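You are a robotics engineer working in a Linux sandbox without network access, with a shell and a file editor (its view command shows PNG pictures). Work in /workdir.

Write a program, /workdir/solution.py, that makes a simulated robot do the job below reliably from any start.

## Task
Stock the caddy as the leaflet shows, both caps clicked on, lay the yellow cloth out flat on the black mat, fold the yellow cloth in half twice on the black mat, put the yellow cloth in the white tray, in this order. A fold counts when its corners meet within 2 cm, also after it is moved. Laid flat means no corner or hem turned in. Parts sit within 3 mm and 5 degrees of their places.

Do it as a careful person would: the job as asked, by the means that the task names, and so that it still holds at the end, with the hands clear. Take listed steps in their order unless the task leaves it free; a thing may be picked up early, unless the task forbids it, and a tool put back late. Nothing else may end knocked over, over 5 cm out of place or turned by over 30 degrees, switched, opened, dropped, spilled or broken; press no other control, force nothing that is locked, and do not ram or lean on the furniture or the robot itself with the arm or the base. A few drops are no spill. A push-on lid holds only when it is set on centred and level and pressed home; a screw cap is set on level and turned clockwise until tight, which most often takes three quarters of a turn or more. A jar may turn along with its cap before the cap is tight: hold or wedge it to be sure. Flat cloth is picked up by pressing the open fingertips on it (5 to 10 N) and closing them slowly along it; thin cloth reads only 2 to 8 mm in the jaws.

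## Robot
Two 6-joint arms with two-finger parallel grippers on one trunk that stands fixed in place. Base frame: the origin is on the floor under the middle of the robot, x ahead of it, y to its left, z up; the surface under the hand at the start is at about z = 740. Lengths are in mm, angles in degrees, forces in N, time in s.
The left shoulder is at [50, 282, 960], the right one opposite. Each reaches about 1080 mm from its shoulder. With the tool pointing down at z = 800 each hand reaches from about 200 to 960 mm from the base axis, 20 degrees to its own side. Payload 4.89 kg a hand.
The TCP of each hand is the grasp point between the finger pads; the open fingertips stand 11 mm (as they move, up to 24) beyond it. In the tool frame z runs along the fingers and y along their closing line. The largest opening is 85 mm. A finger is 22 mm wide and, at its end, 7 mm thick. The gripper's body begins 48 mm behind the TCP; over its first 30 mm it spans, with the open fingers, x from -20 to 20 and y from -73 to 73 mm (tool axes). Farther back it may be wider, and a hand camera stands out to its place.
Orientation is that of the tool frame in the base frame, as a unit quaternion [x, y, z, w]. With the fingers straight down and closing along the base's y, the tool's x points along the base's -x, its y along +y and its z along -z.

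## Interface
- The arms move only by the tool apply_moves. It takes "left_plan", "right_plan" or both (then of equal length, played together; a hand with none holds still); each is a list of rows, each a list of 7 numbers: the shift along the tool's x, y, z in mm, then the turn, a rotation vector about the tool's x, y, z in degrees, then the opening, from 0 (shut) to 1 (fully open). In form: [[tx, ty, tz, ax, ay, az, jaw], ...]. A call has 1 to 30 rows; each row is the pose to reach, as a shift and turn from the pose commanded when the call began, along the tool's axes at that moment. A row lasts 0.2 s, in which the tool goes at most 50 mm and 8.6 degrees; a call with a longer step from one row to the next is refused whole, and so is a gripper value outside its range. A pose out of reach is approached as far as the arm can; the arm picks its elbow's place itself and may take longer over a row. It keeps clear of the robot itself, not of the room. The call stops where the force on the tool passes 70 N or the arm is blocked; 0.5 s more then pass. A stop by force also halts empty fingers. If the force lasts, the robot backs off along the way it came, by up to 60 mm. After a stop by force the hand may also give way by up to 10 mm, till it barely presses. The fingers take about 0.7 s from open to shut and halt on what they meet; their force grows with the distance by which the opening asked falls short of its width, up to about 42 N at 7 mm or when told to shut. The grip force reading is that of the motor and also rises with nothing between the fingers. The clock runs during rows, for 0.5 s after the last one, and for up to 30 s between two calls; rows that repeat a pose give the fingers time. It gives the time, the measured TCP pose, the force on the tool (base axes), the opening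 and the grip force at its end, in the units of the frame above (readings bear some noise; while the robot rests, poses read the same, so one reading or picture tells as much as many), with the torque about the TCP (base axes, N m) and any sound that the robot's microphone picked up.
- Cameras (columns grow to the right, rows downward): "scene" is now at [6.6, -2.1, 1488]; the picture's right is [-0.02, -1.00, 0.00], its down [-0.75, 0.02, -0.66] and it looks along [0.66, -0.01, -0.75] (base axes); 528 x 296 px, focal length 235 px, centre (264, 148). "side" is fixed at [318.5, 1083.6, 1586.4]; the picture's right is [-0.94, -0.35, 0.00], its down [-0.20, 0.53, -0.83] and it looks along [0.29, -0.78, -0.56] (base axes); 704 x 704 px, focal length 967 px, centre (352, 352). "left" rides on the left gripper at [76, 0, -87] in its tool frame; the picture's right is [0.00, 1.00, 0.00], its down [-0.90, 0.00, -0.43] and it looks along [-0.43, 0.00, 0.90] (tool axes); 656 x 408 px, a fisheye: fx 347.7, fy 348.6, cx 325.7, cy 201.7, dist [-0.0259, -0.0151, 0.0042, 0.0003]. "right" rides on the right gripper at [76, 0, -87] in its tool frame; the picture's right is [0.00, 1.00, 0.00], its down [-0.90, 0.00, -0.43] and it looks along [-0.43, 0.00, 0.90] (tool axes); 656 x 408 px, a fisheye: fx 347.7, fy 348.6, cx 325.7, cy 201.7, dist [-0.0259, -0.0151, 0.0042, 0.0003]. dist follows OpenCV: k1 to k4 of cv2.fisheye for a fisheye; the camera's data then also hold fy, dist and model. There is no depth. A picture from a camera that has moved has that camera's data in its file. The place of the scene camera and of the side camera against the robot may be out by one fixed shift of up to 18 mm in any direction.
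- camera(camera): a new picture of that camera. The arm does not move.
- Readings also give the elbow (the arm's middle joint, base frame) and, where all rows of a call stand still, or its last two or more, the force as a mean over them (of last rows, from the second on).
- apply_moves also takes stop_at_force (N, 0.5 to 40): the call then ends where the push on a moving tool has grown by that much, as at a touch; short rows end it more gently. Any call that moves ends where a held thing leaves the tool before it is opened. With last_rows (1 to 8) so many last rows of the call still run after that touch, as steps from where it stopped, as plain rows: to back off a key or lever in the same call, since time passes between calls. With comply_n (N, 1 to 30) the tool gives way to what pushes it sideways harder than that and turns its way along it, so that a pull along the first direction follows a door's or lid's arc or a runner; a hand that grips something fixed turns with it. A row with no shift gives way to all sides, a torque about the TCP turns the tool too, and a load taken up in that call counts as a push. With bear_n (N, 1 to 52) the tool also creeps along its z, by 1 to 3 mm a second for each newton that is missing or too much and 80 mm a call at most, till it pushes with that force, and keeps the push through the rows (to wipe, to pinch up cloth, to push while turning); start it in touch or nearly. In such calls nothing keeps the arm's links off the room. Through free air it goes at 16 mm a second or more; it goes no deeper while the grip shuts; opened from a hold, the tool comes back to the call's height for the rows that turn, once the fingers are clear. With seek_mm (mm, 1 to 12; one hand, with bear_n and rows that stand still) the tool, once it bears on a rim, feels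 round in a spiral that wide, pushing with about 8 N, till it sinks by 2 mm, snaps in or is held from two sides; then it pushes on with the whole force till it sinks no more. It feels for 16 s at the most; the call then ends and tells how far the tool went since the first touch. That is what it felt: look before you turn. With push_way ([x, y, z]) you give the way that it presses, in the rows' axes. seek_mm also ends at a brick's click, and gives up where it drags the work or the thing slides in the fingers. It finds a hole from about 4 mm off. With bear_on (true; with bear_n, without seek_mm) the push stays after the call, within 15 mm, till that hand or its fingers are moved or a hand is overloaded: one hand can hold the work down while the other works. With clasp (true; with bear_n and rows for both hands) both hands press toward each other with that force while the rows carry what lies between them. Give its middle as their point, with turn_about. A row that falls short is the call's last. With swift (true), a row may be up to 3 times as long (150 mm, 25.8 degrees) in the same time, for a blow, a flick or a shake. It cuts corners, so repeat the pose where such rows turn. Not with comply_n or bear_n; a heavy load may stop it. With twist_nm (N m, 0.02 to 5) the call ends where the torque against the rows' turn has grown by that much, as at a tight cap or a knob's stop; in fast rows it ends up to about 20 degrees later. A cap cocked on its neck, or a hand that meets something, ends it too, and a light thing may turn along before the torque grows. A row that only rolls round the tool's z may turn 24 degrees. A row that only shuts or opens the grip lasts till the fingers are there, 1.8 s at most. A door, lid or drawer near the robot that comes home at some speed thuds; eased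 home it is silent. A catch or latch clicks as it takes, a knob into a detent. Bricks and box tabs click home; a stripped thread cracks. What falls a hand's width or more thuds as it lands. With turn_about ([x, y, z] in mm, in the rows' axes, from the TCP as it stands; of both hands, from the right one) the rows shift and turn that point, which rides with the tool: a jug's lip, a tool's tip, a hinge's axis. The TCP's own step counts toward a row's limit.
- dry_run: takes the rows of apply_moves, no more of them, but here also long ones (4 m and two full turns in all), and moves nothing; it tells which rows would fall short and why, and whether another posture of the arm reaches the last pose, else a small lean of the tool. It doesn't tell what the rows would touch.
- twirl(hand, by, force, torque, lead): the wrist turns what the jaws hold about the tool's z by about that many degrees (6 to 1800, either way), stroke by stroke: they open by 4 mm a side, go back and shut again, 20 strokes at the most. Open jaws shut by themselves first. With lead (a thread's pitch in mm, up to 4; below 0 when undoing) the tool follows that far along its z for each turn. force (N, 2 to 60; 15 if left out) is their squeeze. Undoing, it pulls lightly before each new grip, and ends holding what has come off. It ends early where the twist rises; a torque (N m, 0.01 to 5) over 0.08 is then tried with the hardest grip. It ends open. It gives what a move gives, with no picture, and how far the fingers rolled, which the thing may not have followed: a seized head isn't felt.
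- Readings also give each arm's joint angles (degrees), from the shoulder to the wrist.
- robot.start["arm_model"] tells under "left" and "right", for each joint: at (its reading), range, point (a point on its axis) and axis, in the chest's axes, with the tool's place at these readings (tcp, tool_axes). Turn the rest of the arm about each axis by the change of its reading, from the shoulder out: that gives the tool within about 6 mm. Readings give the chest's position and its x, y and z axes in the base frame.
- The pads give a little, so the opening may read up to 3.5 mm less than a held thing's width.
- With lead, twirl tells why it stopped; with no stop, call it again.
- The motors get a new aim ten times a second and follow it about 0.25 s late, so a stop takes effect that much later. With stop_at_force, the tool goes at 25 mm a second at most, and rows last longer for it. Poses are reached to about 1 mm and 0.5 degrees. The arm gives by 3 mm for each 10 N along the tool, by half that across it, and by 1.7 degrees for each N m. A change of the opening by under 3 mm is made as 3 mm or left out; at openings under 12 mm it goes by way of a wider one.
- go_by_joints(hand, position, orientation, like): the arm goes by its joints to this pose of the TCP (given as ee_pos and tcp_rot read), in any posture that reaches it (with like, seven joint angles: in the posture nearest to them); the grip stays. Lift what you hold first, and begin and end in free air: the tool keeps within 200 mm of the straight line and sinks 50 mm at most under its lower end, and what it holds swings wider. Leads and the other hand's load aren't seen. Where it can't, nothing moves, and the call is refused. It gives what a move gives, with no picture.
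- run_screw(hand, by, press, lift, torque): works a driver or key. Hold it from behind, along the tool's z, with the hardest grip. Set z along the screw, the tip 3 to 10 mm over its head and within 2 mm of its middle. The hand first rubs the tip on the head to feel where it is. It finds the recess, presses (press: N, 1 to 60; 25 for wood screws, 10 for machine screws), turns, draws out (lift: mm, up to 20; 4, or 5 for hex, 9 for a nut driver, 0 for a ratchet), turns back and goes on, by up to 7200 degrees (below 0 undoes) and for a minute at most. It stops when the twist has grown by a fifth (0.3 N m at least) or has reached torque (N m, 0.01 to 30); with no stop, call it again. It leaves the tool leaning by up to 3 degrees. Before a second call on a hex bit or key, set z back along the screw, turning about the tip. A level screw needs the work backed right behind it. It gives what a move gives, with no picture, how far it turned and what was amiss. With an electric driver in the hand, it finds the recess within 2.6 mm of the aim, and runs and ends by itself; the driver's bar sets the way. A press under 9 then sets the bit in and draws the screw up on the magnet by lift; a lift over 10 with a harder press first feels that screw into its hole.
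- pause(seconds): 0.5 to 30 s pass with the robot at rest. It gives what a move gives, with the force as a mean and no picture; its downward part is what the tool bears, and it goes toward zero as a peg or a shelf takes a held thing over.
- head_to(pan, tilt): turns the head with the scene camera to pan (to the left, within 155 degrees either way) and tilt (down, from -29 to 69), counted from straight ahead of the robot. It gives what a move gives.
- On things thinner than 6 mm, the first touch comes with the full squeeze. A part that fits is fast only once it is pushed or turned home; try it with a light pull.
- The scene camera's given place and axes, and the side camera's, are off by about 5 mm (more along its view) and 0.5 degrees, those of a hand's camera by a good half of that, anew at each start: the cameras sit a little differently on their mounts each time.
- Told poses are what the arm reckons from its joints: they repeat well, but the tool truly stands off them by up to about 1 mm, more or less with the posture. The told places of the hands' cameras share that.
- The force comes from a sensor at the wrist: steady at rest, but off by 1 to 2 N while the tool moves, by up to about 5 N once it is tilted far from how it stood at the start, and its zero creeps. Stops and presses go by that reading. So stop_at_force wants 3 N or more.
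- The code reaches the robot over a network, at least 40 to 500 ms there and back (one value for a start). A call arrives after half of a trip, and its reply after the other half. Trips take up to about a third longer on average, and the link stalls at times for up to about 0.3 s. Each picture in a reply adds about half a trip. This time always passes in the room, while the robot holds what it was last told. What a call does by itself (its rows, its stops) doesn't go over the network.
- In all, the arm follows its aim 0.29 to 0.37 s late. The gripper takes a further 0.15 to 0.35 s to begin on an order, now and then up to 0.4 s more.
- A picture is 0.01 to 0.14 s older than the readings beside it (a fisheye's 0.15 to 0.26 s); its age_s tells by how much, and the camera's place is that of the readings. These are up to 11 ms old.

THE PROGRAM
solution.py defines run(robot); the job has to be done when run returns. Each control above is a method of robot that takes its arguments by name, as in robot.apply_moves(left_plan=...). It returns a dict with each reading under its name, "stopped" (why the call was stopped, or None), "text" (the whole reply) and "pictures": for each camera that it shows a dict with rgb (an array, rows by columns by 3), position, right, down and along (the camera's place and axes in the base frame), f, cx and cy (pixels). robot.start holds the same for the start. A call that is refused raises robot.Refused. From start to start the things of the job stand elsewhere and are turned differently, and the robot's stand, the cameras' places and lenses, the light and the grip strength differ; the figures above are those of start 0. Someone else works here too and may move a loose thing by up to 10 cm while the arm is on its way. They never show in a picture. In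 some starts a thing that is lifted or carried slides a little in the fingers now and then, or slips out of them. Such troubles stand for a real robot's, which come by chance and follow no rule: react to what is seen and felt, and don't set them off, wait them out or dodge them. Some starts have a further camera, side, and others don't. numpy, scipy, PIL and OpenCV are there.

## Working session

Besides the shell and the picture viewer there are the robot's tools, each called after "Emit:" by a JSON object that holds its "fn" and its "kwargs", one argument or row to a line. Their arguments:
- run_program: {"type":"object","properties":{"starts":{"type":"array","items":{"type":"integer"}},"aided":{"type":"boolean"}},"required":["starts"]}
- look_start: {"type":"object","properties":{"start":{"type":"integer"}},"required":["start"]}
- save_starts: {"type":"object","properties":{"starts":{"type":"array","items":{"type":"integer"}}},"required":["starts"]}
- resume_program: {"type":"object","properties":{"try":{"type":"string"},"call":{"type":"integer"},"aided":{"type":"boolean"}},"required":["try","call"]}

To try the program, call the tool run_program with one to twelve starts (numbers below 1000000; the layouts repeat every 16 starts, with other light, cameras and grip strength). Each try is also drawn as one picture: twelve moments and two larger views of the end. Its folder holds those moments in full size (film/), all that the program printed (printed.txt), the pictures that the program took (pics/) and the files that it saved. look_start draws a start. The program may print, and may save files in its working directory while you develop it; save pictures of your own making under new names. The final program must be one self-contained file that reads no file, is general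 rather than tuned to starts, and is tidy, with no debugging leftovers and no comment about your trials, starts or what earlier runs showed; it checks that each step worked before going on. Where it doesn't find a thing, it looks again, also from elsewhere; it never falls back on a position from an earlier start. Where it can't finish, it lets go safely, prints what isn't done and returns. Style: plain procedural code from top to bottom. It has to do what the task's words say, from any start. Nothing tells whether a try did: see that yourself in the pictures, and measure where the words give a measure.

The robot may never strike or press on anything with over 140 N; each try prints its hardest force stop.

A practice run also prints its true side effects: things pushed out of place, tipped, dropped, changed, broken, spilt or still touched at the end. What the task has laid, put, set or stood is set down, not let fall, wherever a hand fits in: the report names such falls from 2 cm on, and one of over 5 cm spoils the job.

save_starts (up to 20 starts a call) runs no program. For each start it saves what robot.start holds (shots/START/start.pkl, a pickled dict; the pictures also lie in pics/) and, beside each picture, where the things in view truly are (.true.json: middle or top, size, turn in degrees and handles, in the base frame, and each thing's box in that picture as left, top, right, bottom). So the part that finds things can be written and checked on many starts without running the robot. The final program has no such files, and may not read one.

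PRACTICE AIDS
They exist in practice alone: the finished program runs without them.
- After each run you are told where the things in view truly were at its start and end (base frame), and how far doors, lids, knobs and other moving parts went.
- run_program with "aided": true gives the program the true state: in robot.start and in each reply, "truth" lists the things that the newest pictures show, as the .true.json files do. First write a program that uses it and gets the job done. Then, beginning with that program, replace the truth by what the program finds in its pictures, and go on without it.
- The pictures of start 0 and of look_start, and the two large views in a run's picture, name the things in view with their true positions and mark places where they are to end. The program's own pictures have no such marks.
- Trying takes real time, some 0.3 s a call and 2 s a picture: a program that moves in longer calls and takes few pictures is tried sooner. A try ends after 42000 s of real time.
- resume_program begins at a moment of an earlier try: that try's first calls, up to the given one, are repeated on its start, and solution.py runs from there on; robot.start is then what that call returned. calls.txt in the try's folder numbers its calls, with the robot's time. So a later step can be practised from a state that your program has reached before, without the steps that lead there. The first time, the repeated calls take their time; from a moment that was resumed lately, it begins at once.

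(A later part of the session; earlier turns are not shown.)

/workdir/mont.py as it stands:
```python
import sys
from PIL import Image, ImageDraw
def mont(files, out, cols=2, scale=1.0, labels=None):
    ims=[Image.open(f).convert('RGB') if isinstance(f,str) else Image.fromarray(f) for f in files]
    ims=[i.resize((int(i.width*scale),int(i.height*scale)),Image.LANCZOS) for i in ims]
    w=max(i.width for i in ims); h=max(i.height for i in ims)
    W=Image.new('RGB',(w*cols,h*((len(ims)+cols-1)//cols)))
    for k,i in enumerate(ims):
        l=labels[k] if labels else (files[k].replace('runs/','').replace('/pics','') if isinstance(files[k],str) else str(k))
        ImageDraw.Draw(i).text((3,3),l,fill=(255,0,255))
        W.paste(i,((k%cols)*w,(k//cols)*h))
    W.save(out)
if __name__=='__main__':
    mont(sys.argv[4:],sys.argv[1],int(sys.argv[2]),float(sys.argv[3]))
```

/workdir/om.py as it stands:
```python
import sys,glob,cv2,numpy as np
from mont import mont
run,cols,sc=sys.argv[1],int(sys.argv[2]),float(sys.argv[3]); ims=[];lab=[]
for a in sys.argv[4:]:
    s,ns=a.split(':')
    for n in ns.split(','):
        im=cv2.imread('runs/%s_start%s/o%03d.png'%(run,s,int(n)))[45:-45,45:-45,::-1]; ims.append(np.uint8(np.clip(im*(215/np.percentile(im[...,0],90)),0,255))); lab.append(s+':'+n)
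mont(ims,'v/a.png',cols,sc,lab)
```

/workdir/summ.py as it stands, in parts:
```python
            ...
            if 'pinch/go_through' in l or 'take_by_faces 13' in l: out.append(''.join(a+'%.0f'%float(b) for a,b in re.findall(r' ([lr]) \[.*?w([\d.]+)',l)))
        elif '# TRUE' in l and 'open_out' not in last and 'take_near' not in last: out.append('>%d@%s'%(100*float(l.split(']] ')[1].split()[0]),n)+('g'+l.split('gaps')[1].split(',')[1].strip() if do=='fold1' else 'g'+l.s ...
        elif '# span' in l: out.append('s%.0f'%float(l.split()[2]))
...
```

Emit:
{"fn": "run_program", "kwargs": {
  "starts": [192,193,194,195,196,197,198,200,201,203,205,206],
  "aided": true
}}

```text
start 192: the program ran to its end; ended at 1078 s after 474 calls; force stops 0; side effects: polish cloth is still touched; picture: runs/058_start192/film.png
truly, at the start (base frame, mm): cleaning caddy middle [786.0, 333.0, 756.0], turned 168.0 degrees; screen spray middle [548.0, 345.0, 792.0], turned -125.0 degrees; dusting brush middle [615.0, 269.0, 787.0], turned -102.0 degrees; swab tube middle [493.0, 355.0, 773.0], turned 165.0 degrees; spray cap middle [620.0, 320.0, 754.0], turned 44.0 degrees; swab tube top middle [571.0, 399.0, 750.0], turned -161.0 degrees; yellow cloth middle [924.0, -416.0, 759.0], its own corners [[915.0, -433.0, 741.0], [1016.0, -378.0, 741.0], [949.0, -463.0, 773.0], [812.0, -466.0, 741.0]], 23% lying open; black mat top [683.0, -21.0, 742.0], turned -91.0 degrees; white tray top [604.0, -384.0, 744.0], turned -91.0 degrees; white tray middle [604.0, -384.0, 752.0], turned -91.0 degrees
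truly, at the end (base frame, mm): cleaning caddy middle [786.0, 333.0, 756.0], turned 168.0 degrees; screen spray middle [832.0, 323.0, 797.0], turned -125.0 degrees; dusting brush middle [783.0, 333.0, 793.0], turned -47.0 degrees; swab tube middle [740.0, 342.0, 779.0], turned 165.0 degrees; spray cap middle [832.0, 323.0, 840.0], turned 43.0 degrees; swab tube top middle [740.0, 342.0, 813.0], turned -161.0 degrees; yellow cloth middle [567.0, -72.0, 753.0], its own corners [[544.0, -235.0, 758.0], [722.0, -81.0, 748.0], [507.0, 97.0, 785.0], [617.0, -100.0, 744.0]], 51% lying open; black mat top [683.0, -21.0, 742.0], turned -91.0 degrees; white tray top [604.0, -384.0, 744.0], turned -91.0 degrees; white tray middle [604.0, -384.0, 752.0], turned -91.0 degrees; battery packet middle [549.0, -563.0, 748.0], turned 2.0 degrees; bit packet middle [669.0, -566.0, 748.0], turned -5.0 degrees
truly, parts that move: teal kit box right front ear turns from 90 (shut) to 0 (open) degrees: -0 at the start, -0 to -0 on the way, -0 at the end; teal kit box inner wall turns from 90 (shut) to 0 (open) degrees: -0 at the start, -0 to -0 on the way, -0 at the end; teal kit box wall top turns from 90 (shut) to 0 (open) degrees: -0 at the start, -0 to -0 on the way, -0 at the end; teal kit box left front ear turns from 90 (shut) to 0 (open) degrees: -0 at the start, -0 to -0 on the way, -0 at the end
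Not done: time

start 193: the program ran to its end; ended at 1073 s after 527 calls; force stops 0; side effects: polish cloth is still touched; picture: runs/058_start193/film.png
truly, at the start (base frame, mm): cleaning caddy middle [785.0, 301.0, 756.0], turned 97.0 degrees; screen spray middle [609.0, 378.0, 792.0], turned -163.0 degrees; dusting brush middle [498.0, 273.0, 787.0], turned -13.0 degrees; swab tube middle [697.0, 299.0, 773.0], turned -139.0 degrees; spray cap middle [516.0, 366.0, 754.0], turned -176.0 degrees; swab tube top middle [608.0, 277.0, 750.0], turned -98.0 degrees; yellow cloth middle [972.0, -387.0, 757.0], its own corners [[955.0, -403.0, 741.0], [1066.0, -358.0, 741.0], [1033.0, -310.0, 741.0], [826.0, -426.0, 741.0]], 32% lying open; black mat top [704.0, -37.0, 742.0], turned -88.0 degrees; white tray top [649.0, -404.0, 744.0], turned -88.0 degrees; white tray middle [649.0, -404.0, 752.0], turned -88.0 degrees
truly, at the end (base frame, mm): cleaning caddy middle [785.0, 301.0, 756.0], turned 97.0 degrees; screen spray middle [791.0, 255.0, 797.0], turned -163.0 degrees; dusting brush middle [784.0, 303.0, 793.0], turned -13.0 degrees; swab tube middle [780.0, 348.0, 779.0], turned -138.0 degrees; spray cap middle [791.0, 255.0, 840.0], turned -177.0 degrees; swab tube top middle [780.0, 348.0, 813.0], turned -97.0 degrees; yellow cloth middle [642.0, -87.0, 755.0], its own corners [[738.0, 72.0, 743.0], [568.0, 4.0, 750.0], [516.0, -162.0, 784.0], [772.0, -150.0, 743.0]], 59% lying open; black mat top [704.0, -37.0, 742.0], turned -88.0 degrees; white tray top [649.0, -404.0, 744.0], turned -88.0 degrees; white tray middle [649.0, -404.0, 752.0], turned -88.0 degrees; battery packet middle [606.0, -586.0, 748.0], turned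 5.0 degrees; bit packet middle [726.0, -581.0, 748.0], turned -2.0 degrees
truly, parts that move: teal kit box right front ear turns from 90 (shut) to 0 (open) degrees: -0 at the start, -0 to -0 on the way, -0 at the end; teal kit box inner wall turns from 90 (shut) to 0 (open) degrees: -0 at the start, -0 to -0 on the way, -0 at the end; teal kit box wall top turns from 90 (shut) to 0 (open) degrees: -0 at the start, -0 to -0 on the way, -0 at the end; teal kit box left front ear turns from 90 (shut) to 0 (open) degrees: -0 at the start, -0 to -0 on the way, -0 at the end
Not done: time

start 194: the program ran to its end; ended at 1222 s after 629 calls; force stops 0; side effects: polish cloth is still touched; picture: runs/058_start194/film.png
truly, at the start (base frame, mm): cleaning caddy middle [677.0, 258.0, 758.0], turned 86.0 degrees; screen spray middle [513.0, 321.0, 792.0], turned 173.0 degrees; dusting brush middle [488.0, 430.0, 787.0], turned -172.0 degrees; swab tube middle [534.0, 393.0, 773.0], turned 75.0 degrees; spray cap middle [438.0, 427.0, 754.0], turned 144.0 degrees; swab tube top middle [859.0, 337.0, 750.0], turned -33.0 degrees; yellow cloth middle [823.0, -295.0, 760.0], its own corners [[805.0, -305.0, 741.0], [910.0, -273.0, 742.0], [814.0, -351.0, 761.0], [718.0, -346.0, 741.0]], 20% lying open; black mat top [618.0, -2.0, 742.0], turned -94.0 degrees; white tray top [523.0, -361.0, 744.0], turned -94.0 degrees; white tray middle [523.0, -361.0, 752.0], turned -94.0 degrees; pick tin middle [676.0, -552.0, 748.0], turned -94.0 degrees; bit packet middle [581.0, -545.0, 748.0], turned -8.0 degrees
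truly, at the end (base frame, mm): cleaning caddy middle [677.0, 258.0, 758.0], turned 86.0 degrees; screen spray middle [674.0, 212.0, 800.0], turned 174.0 degrees; dusting brush middle [677.0, 260.0, 794.0], turned 118.0 degrees; swab tube middle [681.0, 305.0, 780.0], turned 75.0 degrees; spray cap middle [674.0, 213.0, 843.0], turned 144.0 degrees; swab tube top middle [681.0, 306.0, 813.0], turned -32.0 degrees; yellow cloth middle [577.0, -195.0, 756.0], its own corners [[663.0, -151.0, 759.0], [655.0, -225.0, 743.0], [643.0, -224.0, 755.0], [459.0, -202.0, 792.0]], 29% lying open; black mat top [618.0, -2.0, 742.0], turned -94.0 degrees; white tray top [523.0, -361.0, 744.0], turned -94.0 degrees; white tray middle [523.0, -361.0, 752.0], turned -94.0 degrees; pick tin middle [676.0, -552.0, 748.0], turned -94.0 degrees; bit packet middle [581.0, -545.0, 748.0], turned -8.0 degrees; battery packet middle [461.0, -537.0, 748.0], turned -1.0 degrees; leaflet middle [969.0, 24.0, 873.0], turned -94.0 degrees; teal kit box inner wall middle [547.0, -667.0, 741.0], turned to -0.0 degrees (shut 90.0, open 0.0)
truly, parts that move: teal kit box inner wall turns from 90 (shut) to 0 (open) degrees: -0 at the start, -0 to -0 on the way, -0 at the end; teal kit box right front ear turns from 90 (shut) to 0 (open) degrees: -0 at the start, -0 to -0 on the way, -0 at the end; teal kit box wall top turns from 90 (shut) to 0 (open) degrees: -0 at the start, -0 to -0 on the way, -0 at the end; teal kit box left front ear turns from 90 (shut) to 0 (open) degrees: -0 at the start, -0 to -0 on the way, -0 at the end
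Not done: time

start 195: the program ran to its end; ended at 1116 s after 608 calls; force stops 0; side effects: polish cloth is still touched; picture: runs/058_start195/film.png
truly, at the start (base frame, mm): cleaning caddy middle [652.0, 300.0, 757.0], turned -166.0 degrees; screen spray middle [610.0, 388.0, 792.0], turned 44.0 degrees; dusting brush middle [839.0, 375.0, 787.0], turned -45.0 degrees; swab tube middle [518.0, 348.0, 773.0], turned -36.0 degrees; spray cap middle [454.0, 295.0, 754.0], turned -43.0 degrees; swab tube top middle [647.0, 449.0, 750.0], turned 175.0 degrees; yellow cloth middle [899.0, -352.0, 759.0], its own corners [[884.0, -367.0, 741.0], [1001.0, -331.0, 742.0], [897.0, -388.0, 775.0], [792.0, -400.0, 741.0]], 21% lying open; black mat top [683.0, 35.0, 742.0], turned -83.0 degrees; white tray top [658.0, -336.0, 744.0], turned -83.0 degrees; white tray middle [658.0, -336.0, 752.0], turned -83.0 degrees; battery packet middle [630.0, -520.0, 748.0], turned 10.0 degrees; bit packet middle [749.0, -506.0, 748.0], turned 3.0 degrees; pick tin middle [843.0, -494.0, 748.0], turned -83.0 degrees
truly, at the end (base frame, mm): cleaning caddy middle [652.0, 300.0, 757.0], turned -166.0 degrees; screen spray middle [699.0, 313.0, 799.0], turned 41.0 degrees; dusting brush middle [651.0, 301.0, 794.0], turned -45.0 degrees; swab tube middle [607.0, 290.0, 781.0], turned -37.0 degrees; spray cap middle [699.0, 315.0, 841.0], turned -43.0 degrees; swab tube top middle [607.0, 291.0, 814.0], turned 175.0 degrees; yellow cloth middle [819.0, 111.0, 1024.0], its own corners [[782.0, 128.0, 999.0], [836.0, 87.0, 881.0], [819.0, 85.0, 888.0], [887.0, 86.0, 1086.0]], 12% lying open; black mat top [683.0, 35.0, 742.0], turned -83.0 degrees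; white tray top [658.0, -336.0, 744.0], turned -83.0 degrees; leaflet middle [1022.0, 154.0, 873.0], turned -81.0 degrees
truly, parts that move: teal kit box right front ear turns from 90 (shut) to 0 (open) degrees: -0 at the start, -0 to -0 on the way, -0 at the end; teal kit box inner wall turns from 90 (shut) to 0 (open) degrees: -0 at the start, -0 to -0 on the way, -0 at the end; teal kit box wall top turns from 90 (shut) to 0 (open) degrees: -0 at the start, -0 to -0 on the way, -0 at the end; teal kit box left front ear turns from 90 (shut) to 0 (open) degrees: -0 at the start, -0 to -0 on the way, -0 at the end
Not done: time

start 196: the program ran to its end; ended at 893 s after 433 calls; force stops 0; side effects: none; picture: runs/058_start196/film.png
truly, at the start (base frame, mm): cleaning caddy middle [605.0, 376.0, 756.0], turned -113.0 degrees; screen spray middle [434.0, 412.0, 792.0], turned 98.0 degrees; dusting brush middle [440.0, 339.0, 787.0], turned 55.0 degrees; swab tube middle [496.0, 359.0, 773.0], turned -36.0 degrees; spray cap middle [350.0, 437.0, 754.0], turned -151.0 degrees; swab tube top middle [504.0, 408.0, 750.0], turned -60.0 degrees; yellow cloth middle [838.0, -318.0, 760.0], its own corners [[835.0, -335.0, 741.0], [942.0, -280.0, 742.0], [858.0, -372.0, 768.0], [723.0, -353.0, 741.0]], 22% lying open; black mat top [584.0, 41.0, 742.0], turned -86.0 degrees; white tray top [540.0, -329.0, 744.0], turned -86.0 degrees; white tray middle [540.0, -329.0, 752.0], turned -86.0 degrees; bit packet middle [622.0, -503.0, 748.0], turned 0.0 degrees; pick tin middle [717.0, -496.0, 748.0], turned -86.0 degrees; battery packet middle [503.0, -512.0, 748.0], turned 7.0 degrees; leaflet middle [937.0, 81.0, 873.0], turned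 -85.0 degrees
truly, at the end (base frame, mm): cleaning caddy middle [605.0, 376.0, 756.0], turned -113.0 degrees; screen spray middle [624.0, 419.0, 797.0], turned 92.0 degrees; dusting brush middle [604.0, 373.0, 793.0], turned 70.0 degrees; swab tube middle [587.0, 333.0, 779.0], turned -39.0 degrees; spray cap middle [624.0, 419.0, 840.0], turned -156.0 degrees; swab tube top middle [587.0, 333.0, 813.0], turned -65.0 degrees; yellow cloth middle [545.0, -331.0, 749.0], its own corners [[508.0, -402.0, 748.0], [486.0, -398.0, 748.0], [489.0, -397.0, 777.0], [479.0, -406.0, 745.0]], 26% lying open; black mat top [584.0, 41.0, 742.0], turned -86.0 degrees; white tray top [540.0, -329.0, 744.0], turned -86.0 degrees; battery packet middle [503.0, -512.0, 748.0], turned 7.0 degrees; white tray middle [540.0, -329.0, 752.0], turned -86.0 degrees; bit packet middle [622.0, -503.0, 748.0], turned 0.0 degrees; teal kit box inner wall middle [606.0, -628.0, 741.0], turned to -0.0 degrees (shut 90.0, open 0.0); teal kit box right front ear middle [483.0, -696.0, 741.0], turned to -0.0 degrees (shut 90.0, open 0.0); teal kit box wall top middle [608.0, -657.0, 741.0], turned to -0.0 degrees (shut 90.0, open 0.0); pick tin middle [717.0, -496.0, 748.0], turned -86.0 degrees
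truly, parts that move: teal kit box inner wall turns from 90 (shut) to 0 (open) degrees: -0 at the start, -0 to -0 on the way, -0 at the end; teal kit box right front ear turns from 90 (shut) to 0 (open) degrees: -0 at the start, -0 to -0 on the way, -0 at the end; teal kit box wall top turns from 90 (shut) to 0 (open) degrees: -0 at the start, -0 to -0 on the way, -0 at the end; teal kit box left front ear turns from 90 (shut) to 0 (open) degrees: -0 at the start, -0 to -0 on the way, -0 at the end; teal kit box front wall turns from 90 (shut) to 0 (open) degrees: -0 at the start, -0 to -0 on the way, -0 at the end
Done.

start 197: the program ran to its end; ended at 839 s after 472 calls; force stops 0; side effects: none; picture: runs/058_start197/film.png
truly, at the start (base frame, mm): cleaning caddy middle [638.0, 447.0, 756.0], turned -91.0 degrees; screen spray middle [776.0, 437.0, 792.0], turned -93.0 degrees; dusting brush middle [450.0, 435.0, 787.0], turned 81.0 degrees; swab tube middle [708.0, 440.0, 773.0], turned 35.0 degrees; spray cap middle [514.0, 379.0, 754.0], turned -151.0 degrees; swab tube top middle [737.0, 530.0, 750.0], turned 170.0 degrees; yellow cloth middle [933.0, -240.0, 761.0], its own corners [[910.0, -261.0, 741.0], [1008.0, -211.0, 742.0], [933.0, -291.0, 778.0], [852.0, -307.0, 741.0]], 20% lying open; black mat top [654.0, 117.0, 742.0], turned -87.0 degrees; white tray top [607.0, -252.0, 744.0], turned -87.0 degrees; white tray middle [607.0, -252.0, 752.0], turned -87.0 degrees; battery packet middle [567.0, -434.0, 748.0], turned 6.0 degrees; bit packet middle [687.0, -427.0, 748.0], turned -1.0 degrees
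truly, at the end (base frame, mm): cleaning caddy middle [638.0, 447.0, 756.0], turned -91.0 degrees; screen spray middle [640.0, 494.0, 797.0], turned -129.0 degrees; dusting brush middle [638.0, 444.0, 793.0], turned 81.0 degrees; swab tube middle [637.0, 399.0, 779.0], turned -37.0 degrees; spray cap middle [640.0, 494.0, 840.0], turned -153.0 degrees; swab tube top middle [637.0, 399.0, 813.0], turned 103.0 degrees; yellow cloth middle [612.0, -247.0, 749.0], its own corners [[549.0, -324.0, 747.0], [557.0, -323.0, 754.0], [541.0, -313.0, 756.0], [546.0, -325.0, 745.0]], 27% lying open; black mat top [654.0, 117.0, 742.0], turned -87.0 degrees; white tray top [607.0, -252.0, 744.0], turned -87.0 degrees; battery packet middle [567.0, -434.0, 748.0], turned 6.0 degrees; teal kit box right front ear middle [546.0, -618.0, 741.0], turned to -0.0 degrees (shut 90.0, open 0.0); bit packet middle [687.0, -427.0, 748.0], turned -1.0 degrees; white tray middle [607.0, -252.0, 752.0], turned -87.0 degrees; teal kit box inner wall middle [670.0, -552.0, 741.0], turned to -0.0 degrees (shut 90.0, open 0.0); teal kit box wall top middle [672.0, -581.0, 741.0], turned to -0.0 degrees (shut 90.0, open 0.0); teal kit box front wall middle [673.0, -610.0, 741.0], turned to -0.0 degrees (shut 90.0, open 0.0)
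truly, parts that move: teal kit box right front ear turns from 90 (shut) to 0 (open) degrees: -0 at the start, -0 to -0 on the way, -0 at the end; teal kit box inner wall turns from 90 (shut) to 0 (open) degrees: -0 at the start, -0 to -0 on the way, -0 at the end; teal kit box wall top turns from 90 (shut) to 0 (open) degrees: -0 at the start, -0 to -0 on the way, -0 at the end; teal kit box front wall turns from 90 (shut) to 0 (open) degrees: -0 at the start, -0 to -0 on the way, -0 at the end; teal kit box left front ear turns from 90 (shut) to 0 (open) degrees: -0 at the start, -0 to -0 on the way, -0 at the end
Done.

start 198: the program ran to its end; ended at 908 s after 410 calls; force stops 0; side effects: none; picture: runs/058_start198/film.png
truly, at the start (base frame, mm): cleaning caddy middle [575.0, 273.0, 758.0], turned 92.0 degrees; screen spray middle [444.0, 349.0, 792.0], turned -5.0 degrees; dusting brush middle [384.0, 336.0, 787.0], turned -24.0 degrees; swab tube middle [483.0, 403.0, 773.0], turned 154.0 degrees; spray cap middle [559.0, 406.0, 754.0], turned 136.0 degrees; swab tube top middle [789.0, 355.0, 750.0], turned 104.0 degrees; yellow cloth middle [755.0, -411.0, 769.0], its own corners [[744.0, -405.0, 741.0], [828.0, -366.0, 744.0], [693.0, -391.0, 748.0], [647.0, -396.0, 742.0]], 20% lying open; black mat top [558.0, -3.0, 742.0], turned -97.0 degrees; white tray top [445.0, -357.0, 744.0], turned -97.0 degrees; white tray middle [445.0, -357.0, 752.0], turned -97.0 degrees; pick tin middle [587.0, -555.0, 748.0], turned -97.0 degrees; bit packet middle [493.0, -544.0, 748.0], turned -11.0 degrees; battery packet middle [374.0, -529.0, 748.0], turned -4.0 degrees; leaflet middle [912.0, -9.0, 873.0], turned -99.0 degrees
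truly, at the end (base frame, mm): cleaning caddy middle [575.0, 273.0, 758.0], turned 92.0 degrees; screen spray middle [578.0, 227.0, 800.0], turned 46.0 degrees; dusting brush middle [575.0, 276.0, 794.0], turned -24.0 degrees; swab tube middle [574.0, 320.0, 780.0], turned 154.0 degrees; spray cap middle [578.0, 228.0, 842.0], turned 137.0 degrees; swab tube top middle [574.0, 320.0, 813.0], turned 104.0 degrees; yellow cloth middle [442.0, -353.0, 748.0], its own corners [[366.0, -421.0, 747.0], [368.0, -413.0, 748.0], [373.0, -421.0, 748.0], [364.0, -408.0, 761.0]], 26% lying open; black mat top [558.0, -3.0, 742.0], turned -97.0 degrees; white tray top [445.0, -357.0, 744.0], turned -97.0 degrees; white tray middle [445.0, -357.0, 752.0], turned -97.0 degrees; battery packet middle [374.0, -529.0, 748.0], turned -4.0 degrees; bit packet middle [493.0, -544.0, 748.0], turned -11.0 degrees; pick tin middle [587.0, -555.0, 748.0], turned -97.0 degrees; teal kit box inner wall middle [453.0, -664.0, 741.0], turned to -0.0 degrees (shut 90.0, open 0.0); teal kit box wall top middle [450.0, -692.0, 741.0], turned to -0.0 degrees (shut 90.0, open 0.0); teal kit box front wall middle [447.0, -721.0, 741.0], turned to -0.0 degrees (shut 90.0, open 0.0)
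truly, parts that move: teal kit box inner wall turns from 90 (shut) to 0 (open) degrees: -0 at the start, -0 to -0 on the way, -0 at the end; teal kit box wall top turns from 90 (shut) to 0 (open) degrees: -0 at the start, -0 to -0 on the way, -0 at the end; teal kit box front wall turns from 90 (shut) to 0 (open) degrees: -0 at the start, -0 to -0 on the way, -0 at the end; teal kit box left front ear turns from 90 (shut) to 0 (open) degrees: -0 at the start, -0 to -0 on the way, -0 at the end; teal kit box right front ear turns from 90 (shut) to 0 (open) degrees: -0 at the start, -0 to -0 on the way, -0 at the end
Done.

start 200: the program ran to its end; ended at 2219 s after 1074 calls; force stops 0; side effects: none; picture: runs/058_start200/film.png
truly, at the start (base frame, mm): cleaning caddy middle [664.0, 370.0, 758.0], turned -174.0 degrees; screen spray middle [504.0, 373.0, 792.0], turned -68.0 degrees; dusting brush middle [439.0, 490.0, 787.0], turned -144.0 degrees; swab tube middle [437.0, 438.0, 773.0], turned 3.0 degrees; spray cap middle [390.0, 396.0, 754.0], turned 176.0 degrees; swab tube top middle [689.0, 496.0, 750.0], turned -33.0 degrees; yellow cloth middle [835.0, -195.0, 763.0], its own corners [[826.0, -211.0, 741.0], [935.0, -186.0, 741.0], [865.0, -206.0, 800.0], [724.0, -208.0, 741.0]], 22% lying open; black mat top [595.0, 105.0, 742.0], turned -84.0 degrees; white tray top [563.0, -265.0, 744.0], turned -84.0 degrees; white tray middle [563.0, -265.0, 752.0], turned -84.0 degrees; bit packet middle [650.0, -437.0, 748.0], turned 2.0 degrees; battery packet middle [531.0, -449.0, 748.0], turned 9.0 degrees; pick tin middle [745.0, -428.0, 748.0], turned -84.0 degrees
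truly, at the end (base frame, mm): cleaning caddy middle [665.0, 370.0, 758.0], turned -174.0 degrees; screen spray middle [712.0, 376.0, 799.0], turned -68.0 degrees; dusting brush middle [662.0, 372.0, 794.0], turned 158.0 degrees; swab tube middle [618.0, 366.0, 781.0], turned -2.0 degrees; spray cap middle [712.0, 379.0, 842.0], turned 174.0 degrees; swab tube top middle [618.0, 368.0, 814.0], turned -35.0 degrees; yellow cloth middle [490.0, 44.0, 744.0], its own corners [[618.0, 208.0, 745.0], [646.0, -88.0, 743.0], [406.0, -114.0, 753.0], [376.0, 179.0, 749.0]], 91% lying open; black mat top [595.0, 105.0, 742.0], turned -84.0 degrees; white tray top [563.0, -265.0, 744.0], turned -84.0 degrees; white tray middle [563.0, -265.0, 752.0], turned -84.0 degrees; battery packet middle [531.0, -449.0, 748.0], turned 9.0 degrees; bit packet middle [650.0, -437.0, 748.0], turned 2.0 degrees
truly, parts that move: teal kit box right front ear turns from 90 (shut) to 0 (open) degrees: -0 at the start, -0 to -0 on the way, -0 at the end; teal kit box inner wall turns from 90 (shut) to 0 (open) degrees: -0 at the start, -0 to -0 on the way, -0 at the end; teal kit box wall top turns from 90 (shut) to 0 (open) degrees: -0 at the start, -0 to -0 on the way, -0 at the end; teal kit box front wall turns from 90 (shut) to 0 (open) degrees: -0 at the start, -0 to -0 on the way, -0 at the end; teal kit box left front ear turns from 90 (shut) to 0 (open) degrees: -0 at the start, -0 to -0 on the way, -0 at the end
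Not done: time

start 201: the program ran to its end; ended at 1466 s after 779 calls; force stops 0; side effects: polish cloth is still touched; picture: runs/058_start201/film.png
truly, at the start (base frame, mm): cleaning caddy middle [606.0, 279.0, 756.0], turned -42.0 degrees; screen spray middle [373.0, 345.0, 792.0], turned 1.0 degrees; dusting brush middle [487.0, 252.0, 787.0], turned 44.0 degrees; swab tube middle [698.0, 179.0, 773.0], turned 6.0 degrees; spray cap middle [400.0, 204.0, 754.0], turned -92.0 degrees; swab tube top middle [405.0, 256.0, 750.0], turned -113.0 degrees; yellow cloth middle [755.0, -367.0, 760.0], its own corners [[737.0, -380.0, 741.0], [836.0, -323.0, 742.0], [739.0, -433.0, 755.0], [671.0, -440.0, 743.0]], 19% lying open; black mat top [556.0, -87.0, 742.0], turned -88.0 degrees; white tray top [498.0, -454.0, 744.0], turned -88.0 degrees; white tray middle [498.0, -454.0, 752.0], turned -88.0 degrees; bit packet middle [574.0, -631.0, 748.0], turned -2.0 degrees; leaflet middle [917.0, -17.0, 873.0], turned -88.0 degrees; pick tin middle [668.0, -628.0, 748.0], turned -88.0 degrees; battery packet middle [454.0, -635.0, 748.0], turned 5.0 degrees
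truly, at the end (base frame, mm): cleaning caddy middle [606.0, 279.0, 756.0], turned -42.0 degrees; screen spray middle [572.0, 311.0, 797.0], turned 0.0 degrees; dusting brush middle [608.0, 278.0, 793.0], turned 48.0 degrees; swab tube middle [642.0, 248.0, 779.0], turned 4.0 degrees; spray cap middle [572.0, 311.0, 840.0], turned -61.0 degrees; swab tube top middle [642.0, 248.0, 813.0], turned -115.0 degrees; yellow cloth middle [584.0, -39.0, 1015.0], its own corners [[589.0, -131.0, 1021.0], [527.0, -36.0, 896.0], [538.0, 85.0, 1040.0], [584.0, -56.0, 966.0]], 22% lying open; black mat top [556.0, -87.0, 742.0], turned -88.0 degrees; white tray top [498.0, -454.0, 744.0], turned -88.0 degrees; leaflet middle [917.0, -17.0, 873.0], turned -88.0 degrees
truly, parts that move: teal kit box inner wall turns from 90 (shut) to 0 (open) degrees: -0 at the start, -0 to -0 on the way, -0 at the end; teal kit box wall top turns from 90 (shut) to 0 (open) degrees: -0 at the start, -0 to -0 on the way, -0 at the end; teal kit box left front ear turns from 90 (shut) to 0 (open) degrees: -0 at the start, -0 to -0 on the way, -0 at the end; teal kit box front wall turns from 90 (shut) to 0 (open) degrees: -0 at the start, -0 to -0 on the way, -0 at the end
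Not done: time

start 203: the program ran to its end; ended at 792 s after 442 calls; force stops 0; side effects: none; picture: runs/058_start203/film.png
truly, at the start (base frame, mm): cleaning caddy middle [624.0, 347.0, 758.0], turned -39.0 degrees; screen spray middle [757.0, 410.0, 792.0], turned 102.0 degrees; dusting brush middle [837.0, 482.0, 787.0], turned 87.0 degrees; swab tube middle [496.0, 387.0, 773.0], turned -35.0 degrees; spray cap middle [579.0, 457.0, 754.0], turned 111.0 degrees; swab tube top middle [524.0, 451.0, 750.0], turned 31.0 degrees; yellow cloth middle [916.0, -341.0, 761.0], its own corners [[905.0, -341.0, 741.0], [1033.0, -357.0, 742.0], [865.0, -395.0, 768.0], [814.0, -316.0, 741.0]], 22% lying open; black mat top [692.0, 84.0, 742.0], turned -90.0 degrees; white tray top [624.0, -281.0, 744.0], turned -90.0 degrees; white tray middle [624.0, -281.0, 752.0], turned -90.0 degrees; battery packet middle [575.0, -462.0, 748.0], turned 3.0 degrees
truly, at the end (base frame, mm): cleaning caddy middle [624.0, 347.0, 758.0], turned -39.0 degrees; screen spray middle [588.0, 378.0, 798.0], turned 102.0 degrees; dusting brush middle [625.0, 347.0, 794.0], turned 87.0 degrees; swab tube middle [660.0, 318.0, 781.0], turned -35.0 degrees; spray cap middle [588.0, 379.0, 841.0], turned -58.0 degrees; swab tube top middle [660.0, 319.0, 815.0], turned -173.0 degrees; yellow cloth middle [630.0, -276.0, 749.0], its own corners [[571.0, -352.0, 745.0], [567.0, -350.0, 754.0], [565.0, -353.0, 749.0], [586.0, -339.0, 747.0]], 26% lying open; black mat top [692.0, 84.0, 742.0], turned -90.0 degrees; white tray top [624.0, -281.0, 744.0], turned -90.0 degrees; battery packet middle [575.0, -462.0, 748.0], turned 3.0 degrees; teal kit box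 right front ear middle [544.0, -644.0, 741.0], turned to -0.0 degrees (shut 90.0, open 0.0); white tray middle [624.0, -281.0, 752.0], turned -90.0 degrees; bit packet middle [695.0, -461.0, 748.0], turned -4.0 degrees; teal kit box inner wall middle [671.0, -585.0, 741.0], turned to -0.0 degrees (shut 90.0, open 0.0); teal kit box wall top middle [671.0, -614.0, 741.0], turned to -0.0 degrees (shut 90.0, open 0.0); teal kit box front wall middle [672.0, -643.0, 741.0], turned to -0.0 degrees (shut 90.0, open 0.0)
truly, parts that move: teal kit box right front ear turns from 90 (shut) to 0 (open) degrees: -0 at the start, -0 to -0 on the way, -0 at the end; teal kit box inner wall turns from 90 (shut) to 0 (open) degrees: -0 at the start, -0 to -0 on the way, -0 at the end; teal kit box wall top turns from 90 (shut) to 0 (open) degrees: -0 at the start, -0 to -0 on the way, -0 at the end; teal kit box front wall turns from 90 (shut) to 0 (open) degrees: -0 at the start, -0 to -0 on the way, -0 at the end; teal kit box left front ear turns from 90 (shut) to 0 (open) degrees: -0 at the start, -0 to -0 on the way, -0 at the end
Done.

start 205: the program ran to its end; ended at 1071 s after 600 calls; force stops 0; side effects: polish cloth is still touched; picture: runs/058_start205/film.png
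truly, at the start (base frame, mm): cleaning caddy middle [632.0, 345.0, 756.0], turned -159.0 degrees; screen spray middle [446.0, 381.0, 792.0], turned 48.0 degrees; dusting brush middle [457.0, 293.0, 787.0], turned -67.0 degrees; swab tube middle [377.0, 400.0, 773.0], turned -48.0 degrees; spray cap middle [508.0, 278.0, 754.0], turned -163.0 degrees; swab tube top middle [502.0, 353.0, 750.0], turned 119.0 degrees; yellow cloth middle [763.0, -336.0, 758.0], its own corners [[743.0, -331.0, 741.0], [867.0, -298.0, 742.0], [777.0, -389.0, 743.0], [666.0, -419.0, 741.0]], 25% lying open; black mat top [602.0, -15.0, 742.0], turned -90.0 degrees; white tray top [530.0, -380.0, 744.0], turned -90.0 degrees; white tray middle [530.0, -380.0, 752.0], turned -90.0 degrees
truly, at the end (base frame, mm): cleaning caddy middle [632.0, 345.0, 756.0], turned -159.0 degrees; screen spray middle [677.0, 362.0, 798.0], turned 28.0 degrees; dusting brush middle [630.0, 344.0, 793.0], turned -62.0 degrees; swab tube middle [590.0, 328.0, 779.0], turned -47.0 degrees; spray cap middle [677.0, 362.0, 840.0], turned -168.0 degrees; swab tube top middle [590.0, 328.0, 813.0], turned 122.0 degrees; yellow cloth middle [711.0, -71.0, 1063.0], its own corners [[665.0, -83.0, 1014.0], [761.0, -134.0, 981.0], [661.0, -23.0, 958.0], [718.0, -113.0, 1149.0]], 13% lying open; black mat top [602.0, -15.0, 742.0], turned -90.0 degrees; white tray top [530.0, -380.0, 744.0], turned -90.0 degrees; leaflet middle [961.0, -45.0, 873.0], turned -91.0 degrees
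truly, parts that move: teal kit box inner wall turns from 90 (shut) to 0 (open) degrees: -0 at the start, -0 to -0 on the way, -0 at the end; teal kit box right front ear turns from 90 (shut) to 0 (open) degrees: -0 at the start, -0 to -0 on the way, -0 at the end; teal kit box wall top turns from 90 (shut) to 0 (open) degrees: -0 at the start, -0 to -0 on the way, -0 at the end; teal kit box left front ear turns from 90 (shut) to 0 (open) degrees: -0 at the start, -0 to -0 on the way, -0 at the end
Not done: time

start 206: the program ran to its end; ended at 1177 s after 508 calls; force stops 0; side effects: polish cloth is still touched; picture: runs/058_start206/film.png
truly, at the start (base frame, mm): cleaning caddy middle [775.0, 217.0, 757.0], turned 93.0 degrees; screen spray middle [610.0, 330.0, 792.0], turned 144.0 degrees; dusting brush middle [677.0, 277.0, 787.0], turned -35.0 degrees; swab tube middle [703.0, 333.0, 773.0], turned -41.0 degrees; spray cap middle [567.0, 251.0, 754.0], turned 165.0 degrees; swab tube top middle [557.0, 370.0, 750.0], turned 129.0 degrees; yellow cloth middle [826.0, -423.0, 762.0], its own corners [[796.0, -440.0, 744.0], [894.0, -421.0, 742.0], [773.0, -426.0, 756.0], [731.0, -474.0, 741.0]], 23% lying open; black mat top [674.0, -55.0, 742.0], turned -97.0 degrees; white tray top [562.0, -409.0, 744.0], turned -97.0 degrees; white tray middle [562.0, -409.0, 752.0], turned -97.0 degrees; bit packet middle [610.0, -596.0, 748.0], turned -11.0 degrees; battery packet middle [491.0, -582.0, 748.0], turned -4.0 degrees; pick tin middle [705.0, -608.0, 748.0], turned -97.0 degrees; teal kit box inner wall middle [571.0, -716.0, 741.0], turned to -0.0 degrees (shut 90.0, open 0.0)
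truly, at the end (base frame, mm): cleaning caddy middle [775.0, 217.0, 757.0], turned 93.0 degrees; screen spray middle [778.0, 171.0, 800.0], turned 142.0 degrees; dusting brush middle [775.0, 219.0, 794.0], turned -40.0 degrees; swab tube middle [773.0, 265.0, 780.0], turned -41.0 degrees; spray cap middle [778.0, 172.0, 842.0], turned 165.0 degrees; swab tube top middle [773.0, 265.0, 813.0], turned 129.0 degrees; yellow cloth middle [535.0, -116.0, 769.0], its own corners [[502.0, -171.0, 743.0], [560.0, -152.0, 783.0], [659.0, -74.0, 743.0], [531.0, 21.0, 770.0]], 33% lying open; black mat top [674.0, -55.0, 742.0], turned -97.0 degrees; white tray top [562.0, -409.0, 744.0], turned -97.0 degrees; white tray middle [562.0, -409.0, 752.0], turned -97.0 degrees; battery packet middle [491.0, -582.0, 748.0], turned -4.0 degrees; bit packet middle [610.0, -596.0, 748.0], turned -11.0 degrees
truly, parts that move: teal kit box inner wall turns from 90 (shut) to 0 (open) degrees: -0 at the start, -0 to -0 on the way, -0 at the end; teal kit box right front ear turns from 90 (shut) to 0 (open) degrees: -0 at the start, -0 to -0 on the way, -0 at the end; teal kit box wall top turns from 90 (shut) to 0 (open) degrees: -0 at the start, -0 to -0 on the way, -0 at the end; teal kit box left front ear turns from 90 (shut) to 0 (open) degrees: -0 at the start, -0 to -0 on the way, -0 at the end; teal kit box front wall turns from 90 (shut) to 0 (open) degrees: -0 at the start, -0 to -0 on the way, -0 at the end
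Not done: time
```

```bash
cd /workdir && sed -i "s/'take_near' not in last/'take_near' not in last/" summ.py && python3 summ.py 058 | cut -c1-900
```

```text
192 margin=60 face=48  | open r2 l0 l0 >39@191 | open r3 l3 s245 r2 s210 l4 s182 r2 s176 l4 s169 SHORT:hover@300 SHORT:rise@304 SHORT:rise@305 SHORT:rise@306 SHORT:rise@307 >28@312 | open r2 l2 s291 r3 s197 l3 s158 r3 s244 l3 s160 r2 s113 >27@445 | open r3 l3 s298
193 margin=60 face=48  | open r2 l3 s325 r8 s184 l3 s310 r4 s191 l3 s117 r4 s236 >23@289 | open r2 l4 s302 r3 s157 l3 s301 r3 s198 l2 s180 >27@407 | open r3 l3 s257 r2 s187 l2 LEFT@468 >19@477 | open r4 l2 s202 r3 s180
194 margin=60 face=48  | open r3 l0 l2 s291 r2 s180 l2 s272 r2 s152 l4 s233 r3 s205 >24@311 | open r4 l3 s269 r1 s330 l3 s330 SHORT:pinch@387 SHORT:pinch@388 r3 SHORT:carry@390 >30@399 | open r3 l2 s311 r3 s169 >74@460 | hem l10r3 >97@480 | hem l3r6 >97@500 | hem l3r3 >98@520 | hem l3r3 >98@540 | hem l3r3 >98@560 | open r1 LEFT@569 >36@575 | open r3 l2 LEFT@599 s329 r3 s330
195 margin=36 face=48  | open r4 l2 s265 r2 s220 >64@222 | hem l3r2 >98@242 | fold1 >100@259g292 l2r2 >53@283g8 | fold2 >50@302g295 l2r2 >26@326g12 | open r2 l4 s230 r1 LEFT@369 >27@377 | open r3 l0 l0 >36@415 | open r6 l3 s277 r1 >19@465 | open r6 l3 s152 r2 s204 l2 s158 r2 s186 l4 s153 r2 s220 >37@599 | open r3
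196 margin=60 face=48  | open r3 l2 s284 r3 s231 >70@266 | hem l3r3 >94@286 | hem l3r3 >98@306 | fold1 >99@322g289 l2r2 >51@346g33 | fold2 >49@363g294 l2r3 >26@387g31 | tray >26@405g35 l6r4 >26@432g35
197 margin=36 face=48  | open r4 l2 s243 r0 r3 s170 l2 s224 r4 s241 l2 s324 r0 r3 s244 >63@316 | hem l2r3 >97@336 | fold1 >97@348g288 l2r3 >52@372g22 | fold2 >50@385g291 l2r3 >27@409g17 | tray >27@428g19 >27@444g22 l4r4 >27@471g19
198 margin=36 face=13  | open r4 l3 s282 r0 r3 s222 >69@231 | hem l2r3 >98@251 | hem l3r2 >100@271 | fold1 >100@283g294 l2r2 >51@307g21 | fold2 >50@323g295 l2r3 >26@348g16 | tray >27@366g18 >26@382g20 l4r4 >26@409g20
200 margin=36 face=48  | open r2 l2 s271 r3 s229 >64@222 | hem l3r2 >97@242 | fold1 >99@258g289 l1r2 LEFT@271 >68@280g173 | hem l2r3 >100@300 | hem l2r3 >100@320 | fold1 >100@338g292 l0r2 >100@363g288 l0r2 >93@388g286 >93@397g286 | hem l3r3 >100@417 | fold1 >100@433g293 l0r0 >91@452g244 l0r0 >91@471g244 l0r0 >91@490g244 l0r0 >91@509g244 >91@514g244 | hem l2r3 >100@534 | fold1 >100@550g293 l0r2 >87@571g243 l0r0 >87@590g243 l0r0 >87@609g243 l0r0 >87@628g243 >87@633g243 | hem l3r3 >98@653 | fold1 >100@669g292 l0r0 >90@688g245 l0r0 >90@707g245 l0r0 >90@726g245 l0r0 >90@745g245 >90@750g245 | hem l2r3 >99@770 | fold1 >100@786g293 l0r2 >89@811g289 l2r0 >85@832g248 l0r0 >83@851g236 l0r0 >81@870g230 >81@875g230 | hem l3r3 >98@895 | fold1 >100@912g293 l0r0 >90@931g246 l0r0 >90@950g246 l0r0 >90@969g246 l0r0 >90@988g246 >90@993g246 | hem l3r3 >99@1013 | fold1 >100@1029g293 l0r0 >91@1048g244 l0r0 >91
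201 margin=36 face=48  | open r3 l0 l2 s260 >74@200 | hem l2r3 >97@220 | fold1 >97@236g292 l2r2 >50@260g12 | fold2 >51@273g293 l2r2 >26@297g166 | tray >28@315g164 >28@331g165 >28@347g166 >28@363g166 >28@379g166 >28@388g166 | tray >28@406g165 >28@422g165 >28@438g164 >28@454g165 >28@470g165 >28@479g165 | tray >28@497g164 l5r3 >28@524g164 | open r2 l3 s249 r2 s215 >65@584 | hem l3r2 >94@604 | hem l3r2 >98@624 | hem l3r2 >93@644 | hem l3r3 >97@664 | hem l3r3 >97@684 | open r0 r3 l0 l2 s330 r4 s186 l3 s174 r4
203 margin=60 face=13  | open r4 l0 l3 s264 r2 s204 >63@223 | hem l2r2 >96@243 | hem l2r3 >95@263 | hem l3r2 >97@283 | hem l3r2 >97@303 | hem l3r2 >99@323 | fold1 >100@335g290 l2r2 >51@359g17 | fold2 >50@371g292 l3r3 >26@395g24 | tray >27@414g24 l5r5 >26@441g25
205 margin=60 face=48  | open r4 l3 s239 r2 LEFT@199 >40@208 | hem l3r3 >92@228 | hem l3r3 >95@248 | hem l3r3 >98@268 | fold1 >99@280g293 l2r2 >50@304g8 | open r3 l0 l2 s246 r3 s187 l4 s181 r3 s202 l4 s177 r4 s161 >21@445 | open r3 >22@471 | open r4 l7 s213 r3 s279 l3 s151 >22@550 | open LEFT@557 r0 r3 l2 LEFT@581 s306 >16@591 | open r3
206 margin=60 face=48  | open r2 l2 s206 r0 r2 s263 l3 s176 r2 LEFT@275 >20@284 | open r4 >17@311 | open r6 >18@337 | open r4 l3 s286 r0 r2 s198 l2 s250 r3 s230 l3 s209 r2 s173 >24@481 | open r4 l3 s196
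```

```bash
cd /workdir && cat > t17.py <<'E'
import sys,re,glob,numpy as np
for d in sorted(glob.glob('runs/%s_*'%sys.argv[1])):
    L=open(d+'/log.txt').read().splitlines(); do=None; k=0
    M=[l for l in L if l.startswith('  # mat')][0]
    m=np.array(list(map(float,re.findall(r'\[([^]]*)\]',M)[0].split()))); yaw=np.radians(float(M.split(']')[1].split()[0])); R=np.array([[np.cos(yaw),-np.sin(yaw),0],[np.sin(yaw),np.cos(yaw),0],[0,0,1]])
    get=lambda l:(np.array(eval(l[l.index('[['):l.index(']]')+2]))-m)@R+[239,0,-1]
    f=lambda v:','.join('%d'%round(x) for x in v)
    for l in L:
        if '# TRUE' in l: prev=get(l)
        if '# DO' in l:
            do=l.split()[2]; k+=do=='fold1'
            if do=='fold1' and k==1:
                o=np.argsort(prev[:,0]); near=sorted(o[:2],key=lambda i:-prev[i,1]); far=sorted(o[2:],key=lambda i:-prev[i,1]); print('\n'+d[14:],'z0',f(prev[near+far,2]),end=' ')
        if k==1 and do=='fold1' and 'yellow cloth' in l and 'CAM left' in l:
            c=get(l[l.index('yellow cloth'):])
            print('|',*[f(c[i]-(c[j]*[0,1,0] if 'faces' in l else c[j])) for i,j in zip(near,far)],end=' ')
        if k==1 and '# folded?' in l:
            print('\n   ',do,*[f(prev[i]-prev[j]) for i,j in zip(near,far)] if do=='fold1' else [f(prev[i]-prev[far[0]]) for i in (near[0],near[1],far[1])],re.sub(r'\s+',' ',re.sub(r'\.\d*','',l[11:])),end='')
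E
python3 t17.py 058; python3 om.py 058 8 0.6 195:242,283,326 205:268,304 201:220,260,297 196:306,346 197:336,372 198:271,307 203:323,359
```

```text
195 z0 9,11,9,7 | -3,3,30 -10,-4,27 | -9,1,29 -12,-1,25 | -11,0,17 -11,0,19 | -4,1,1 -7,-2,-1 
    fold1 -5,3,2 -7,-2,-1  1 [-4 -1 7 7] 4 6
    fold2 1,3,2 4,11,5 0,3,5  2 [-12 5 5 6 ] 5 7
    fold2 1,3,2 4,11,5 0,3,5  1 [ -12 5 -136 -135 ] 5 7
196 z0 7,0,0,0 | 0,3,30 -16,9,20 | 31,-5,3 -14,8,26 | -31,-6,4 -28,3,33 | -33,-6,3 -10,1,13 
    fold1 -32,-6,3 -8,1,9  1 [-2 -1 3 7] 3 4
    fold2 -4,30,4 3,14,5 -3,2,18  2 [-1 -0 3 4] 4 5
    tray 29,2,3 8,7,3 11,8,32  2 [-4 -2 -1 0] 7 3
197 z0 14,4,15,3 | -4,-1,23 -2,10,32 | -6,-2,21 -2,20,22 | -23,-2,5 -20,22,20 | -10,-2,2 -6,19,8 
    fold1 -10,-2,2 -6,19,8  1 [-4 -0 5 6] 3 5
    fold2 -1,3,2 -2,9,10 -5,1,16  2 [-2 1 2 8] 3 4
    tray 3,1,2 11,1,9 -4,12,11  2 [-4 -3 3 4] 7 10
198 z0 11,2,8,0 | 10,-34,38 -2,2,27 | -9,-42,27 -8,9,28 | -18,-39,27 -21,12,30 | -2,-26,8 -7,5,11 
    fold1 1,-20,-6 -7,5,11  1 [-9 -0 5 9] 4 2
    fold2 -10,0,0 -1,8,0 -2,5,13  2 [-7 0 1 7] 3 4
    tray 1,8,1 7,1,1 -4,13,14  2 [-6 -3 -0 1 ] 11 9
200 z0 10,0,4,2 | -3,-10,32 -9,3,22 | 35,-24,18 -18,6,10 
    fold1 -170,-36,3 -86,13,3  1 [42 58 0 6] 11 14
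201 z0 0,16,0,2 | -20,-4,-17 -24,10,6 | -22,-6,17 5,10,36 | -20,-5,24 -12,12,36 | -23,-2,35 -13,13,34 | -6,0,14 3,14,6 
    fold1 -5,0,11 2,8,0  1 [-3 -2 3 6 ] 3 4
    fold2 4,4,8 -143,79,4 -10,2,4  2 [ 0 0 4 10 ] 7 9
    tray 2,-4,8 57,152,5 -23,37,-31  2 [-6 -2 3 13 ] 4 5
    tray -2,-4,11 73,143,13 -16,53,-42  2 [-8 -3 1 13] 5 3
    tray 2,-4,7 80,140,4 -32,48,11  2 [-8 2 12 18] 20 24
203 z0 12,0,0,0 | -20,-8,1 -17,-3,-16 | 12,-20,34 -1,0,32 | -1,-24,20 -8,3,28 | -29,-18,19 -18,9,31 | -13,-10,6 0,4,13 
    fold1 -15,-8,2 2,5,6  1 [-2 0 4 12 ] 3 4
    fold2 -11,16,1 0,-5,3 -1,-3,10  2 [-0 0 2 6 ] 3 4
    tray 15,13,2 -6,-1,4 -4,2,9  2 [-9 -1 1 2] 6 4
205 z0 1,4,2,3 | -12,1,27 -9,12,34 | -16,0,21 -15,14,33 | -14,-6,27 -21,9,32 | 0,-6,2 -6,4,3 
    fold1 0,-6,2 -6,5,2  1 [-17 3 -1 16] 10 7
```

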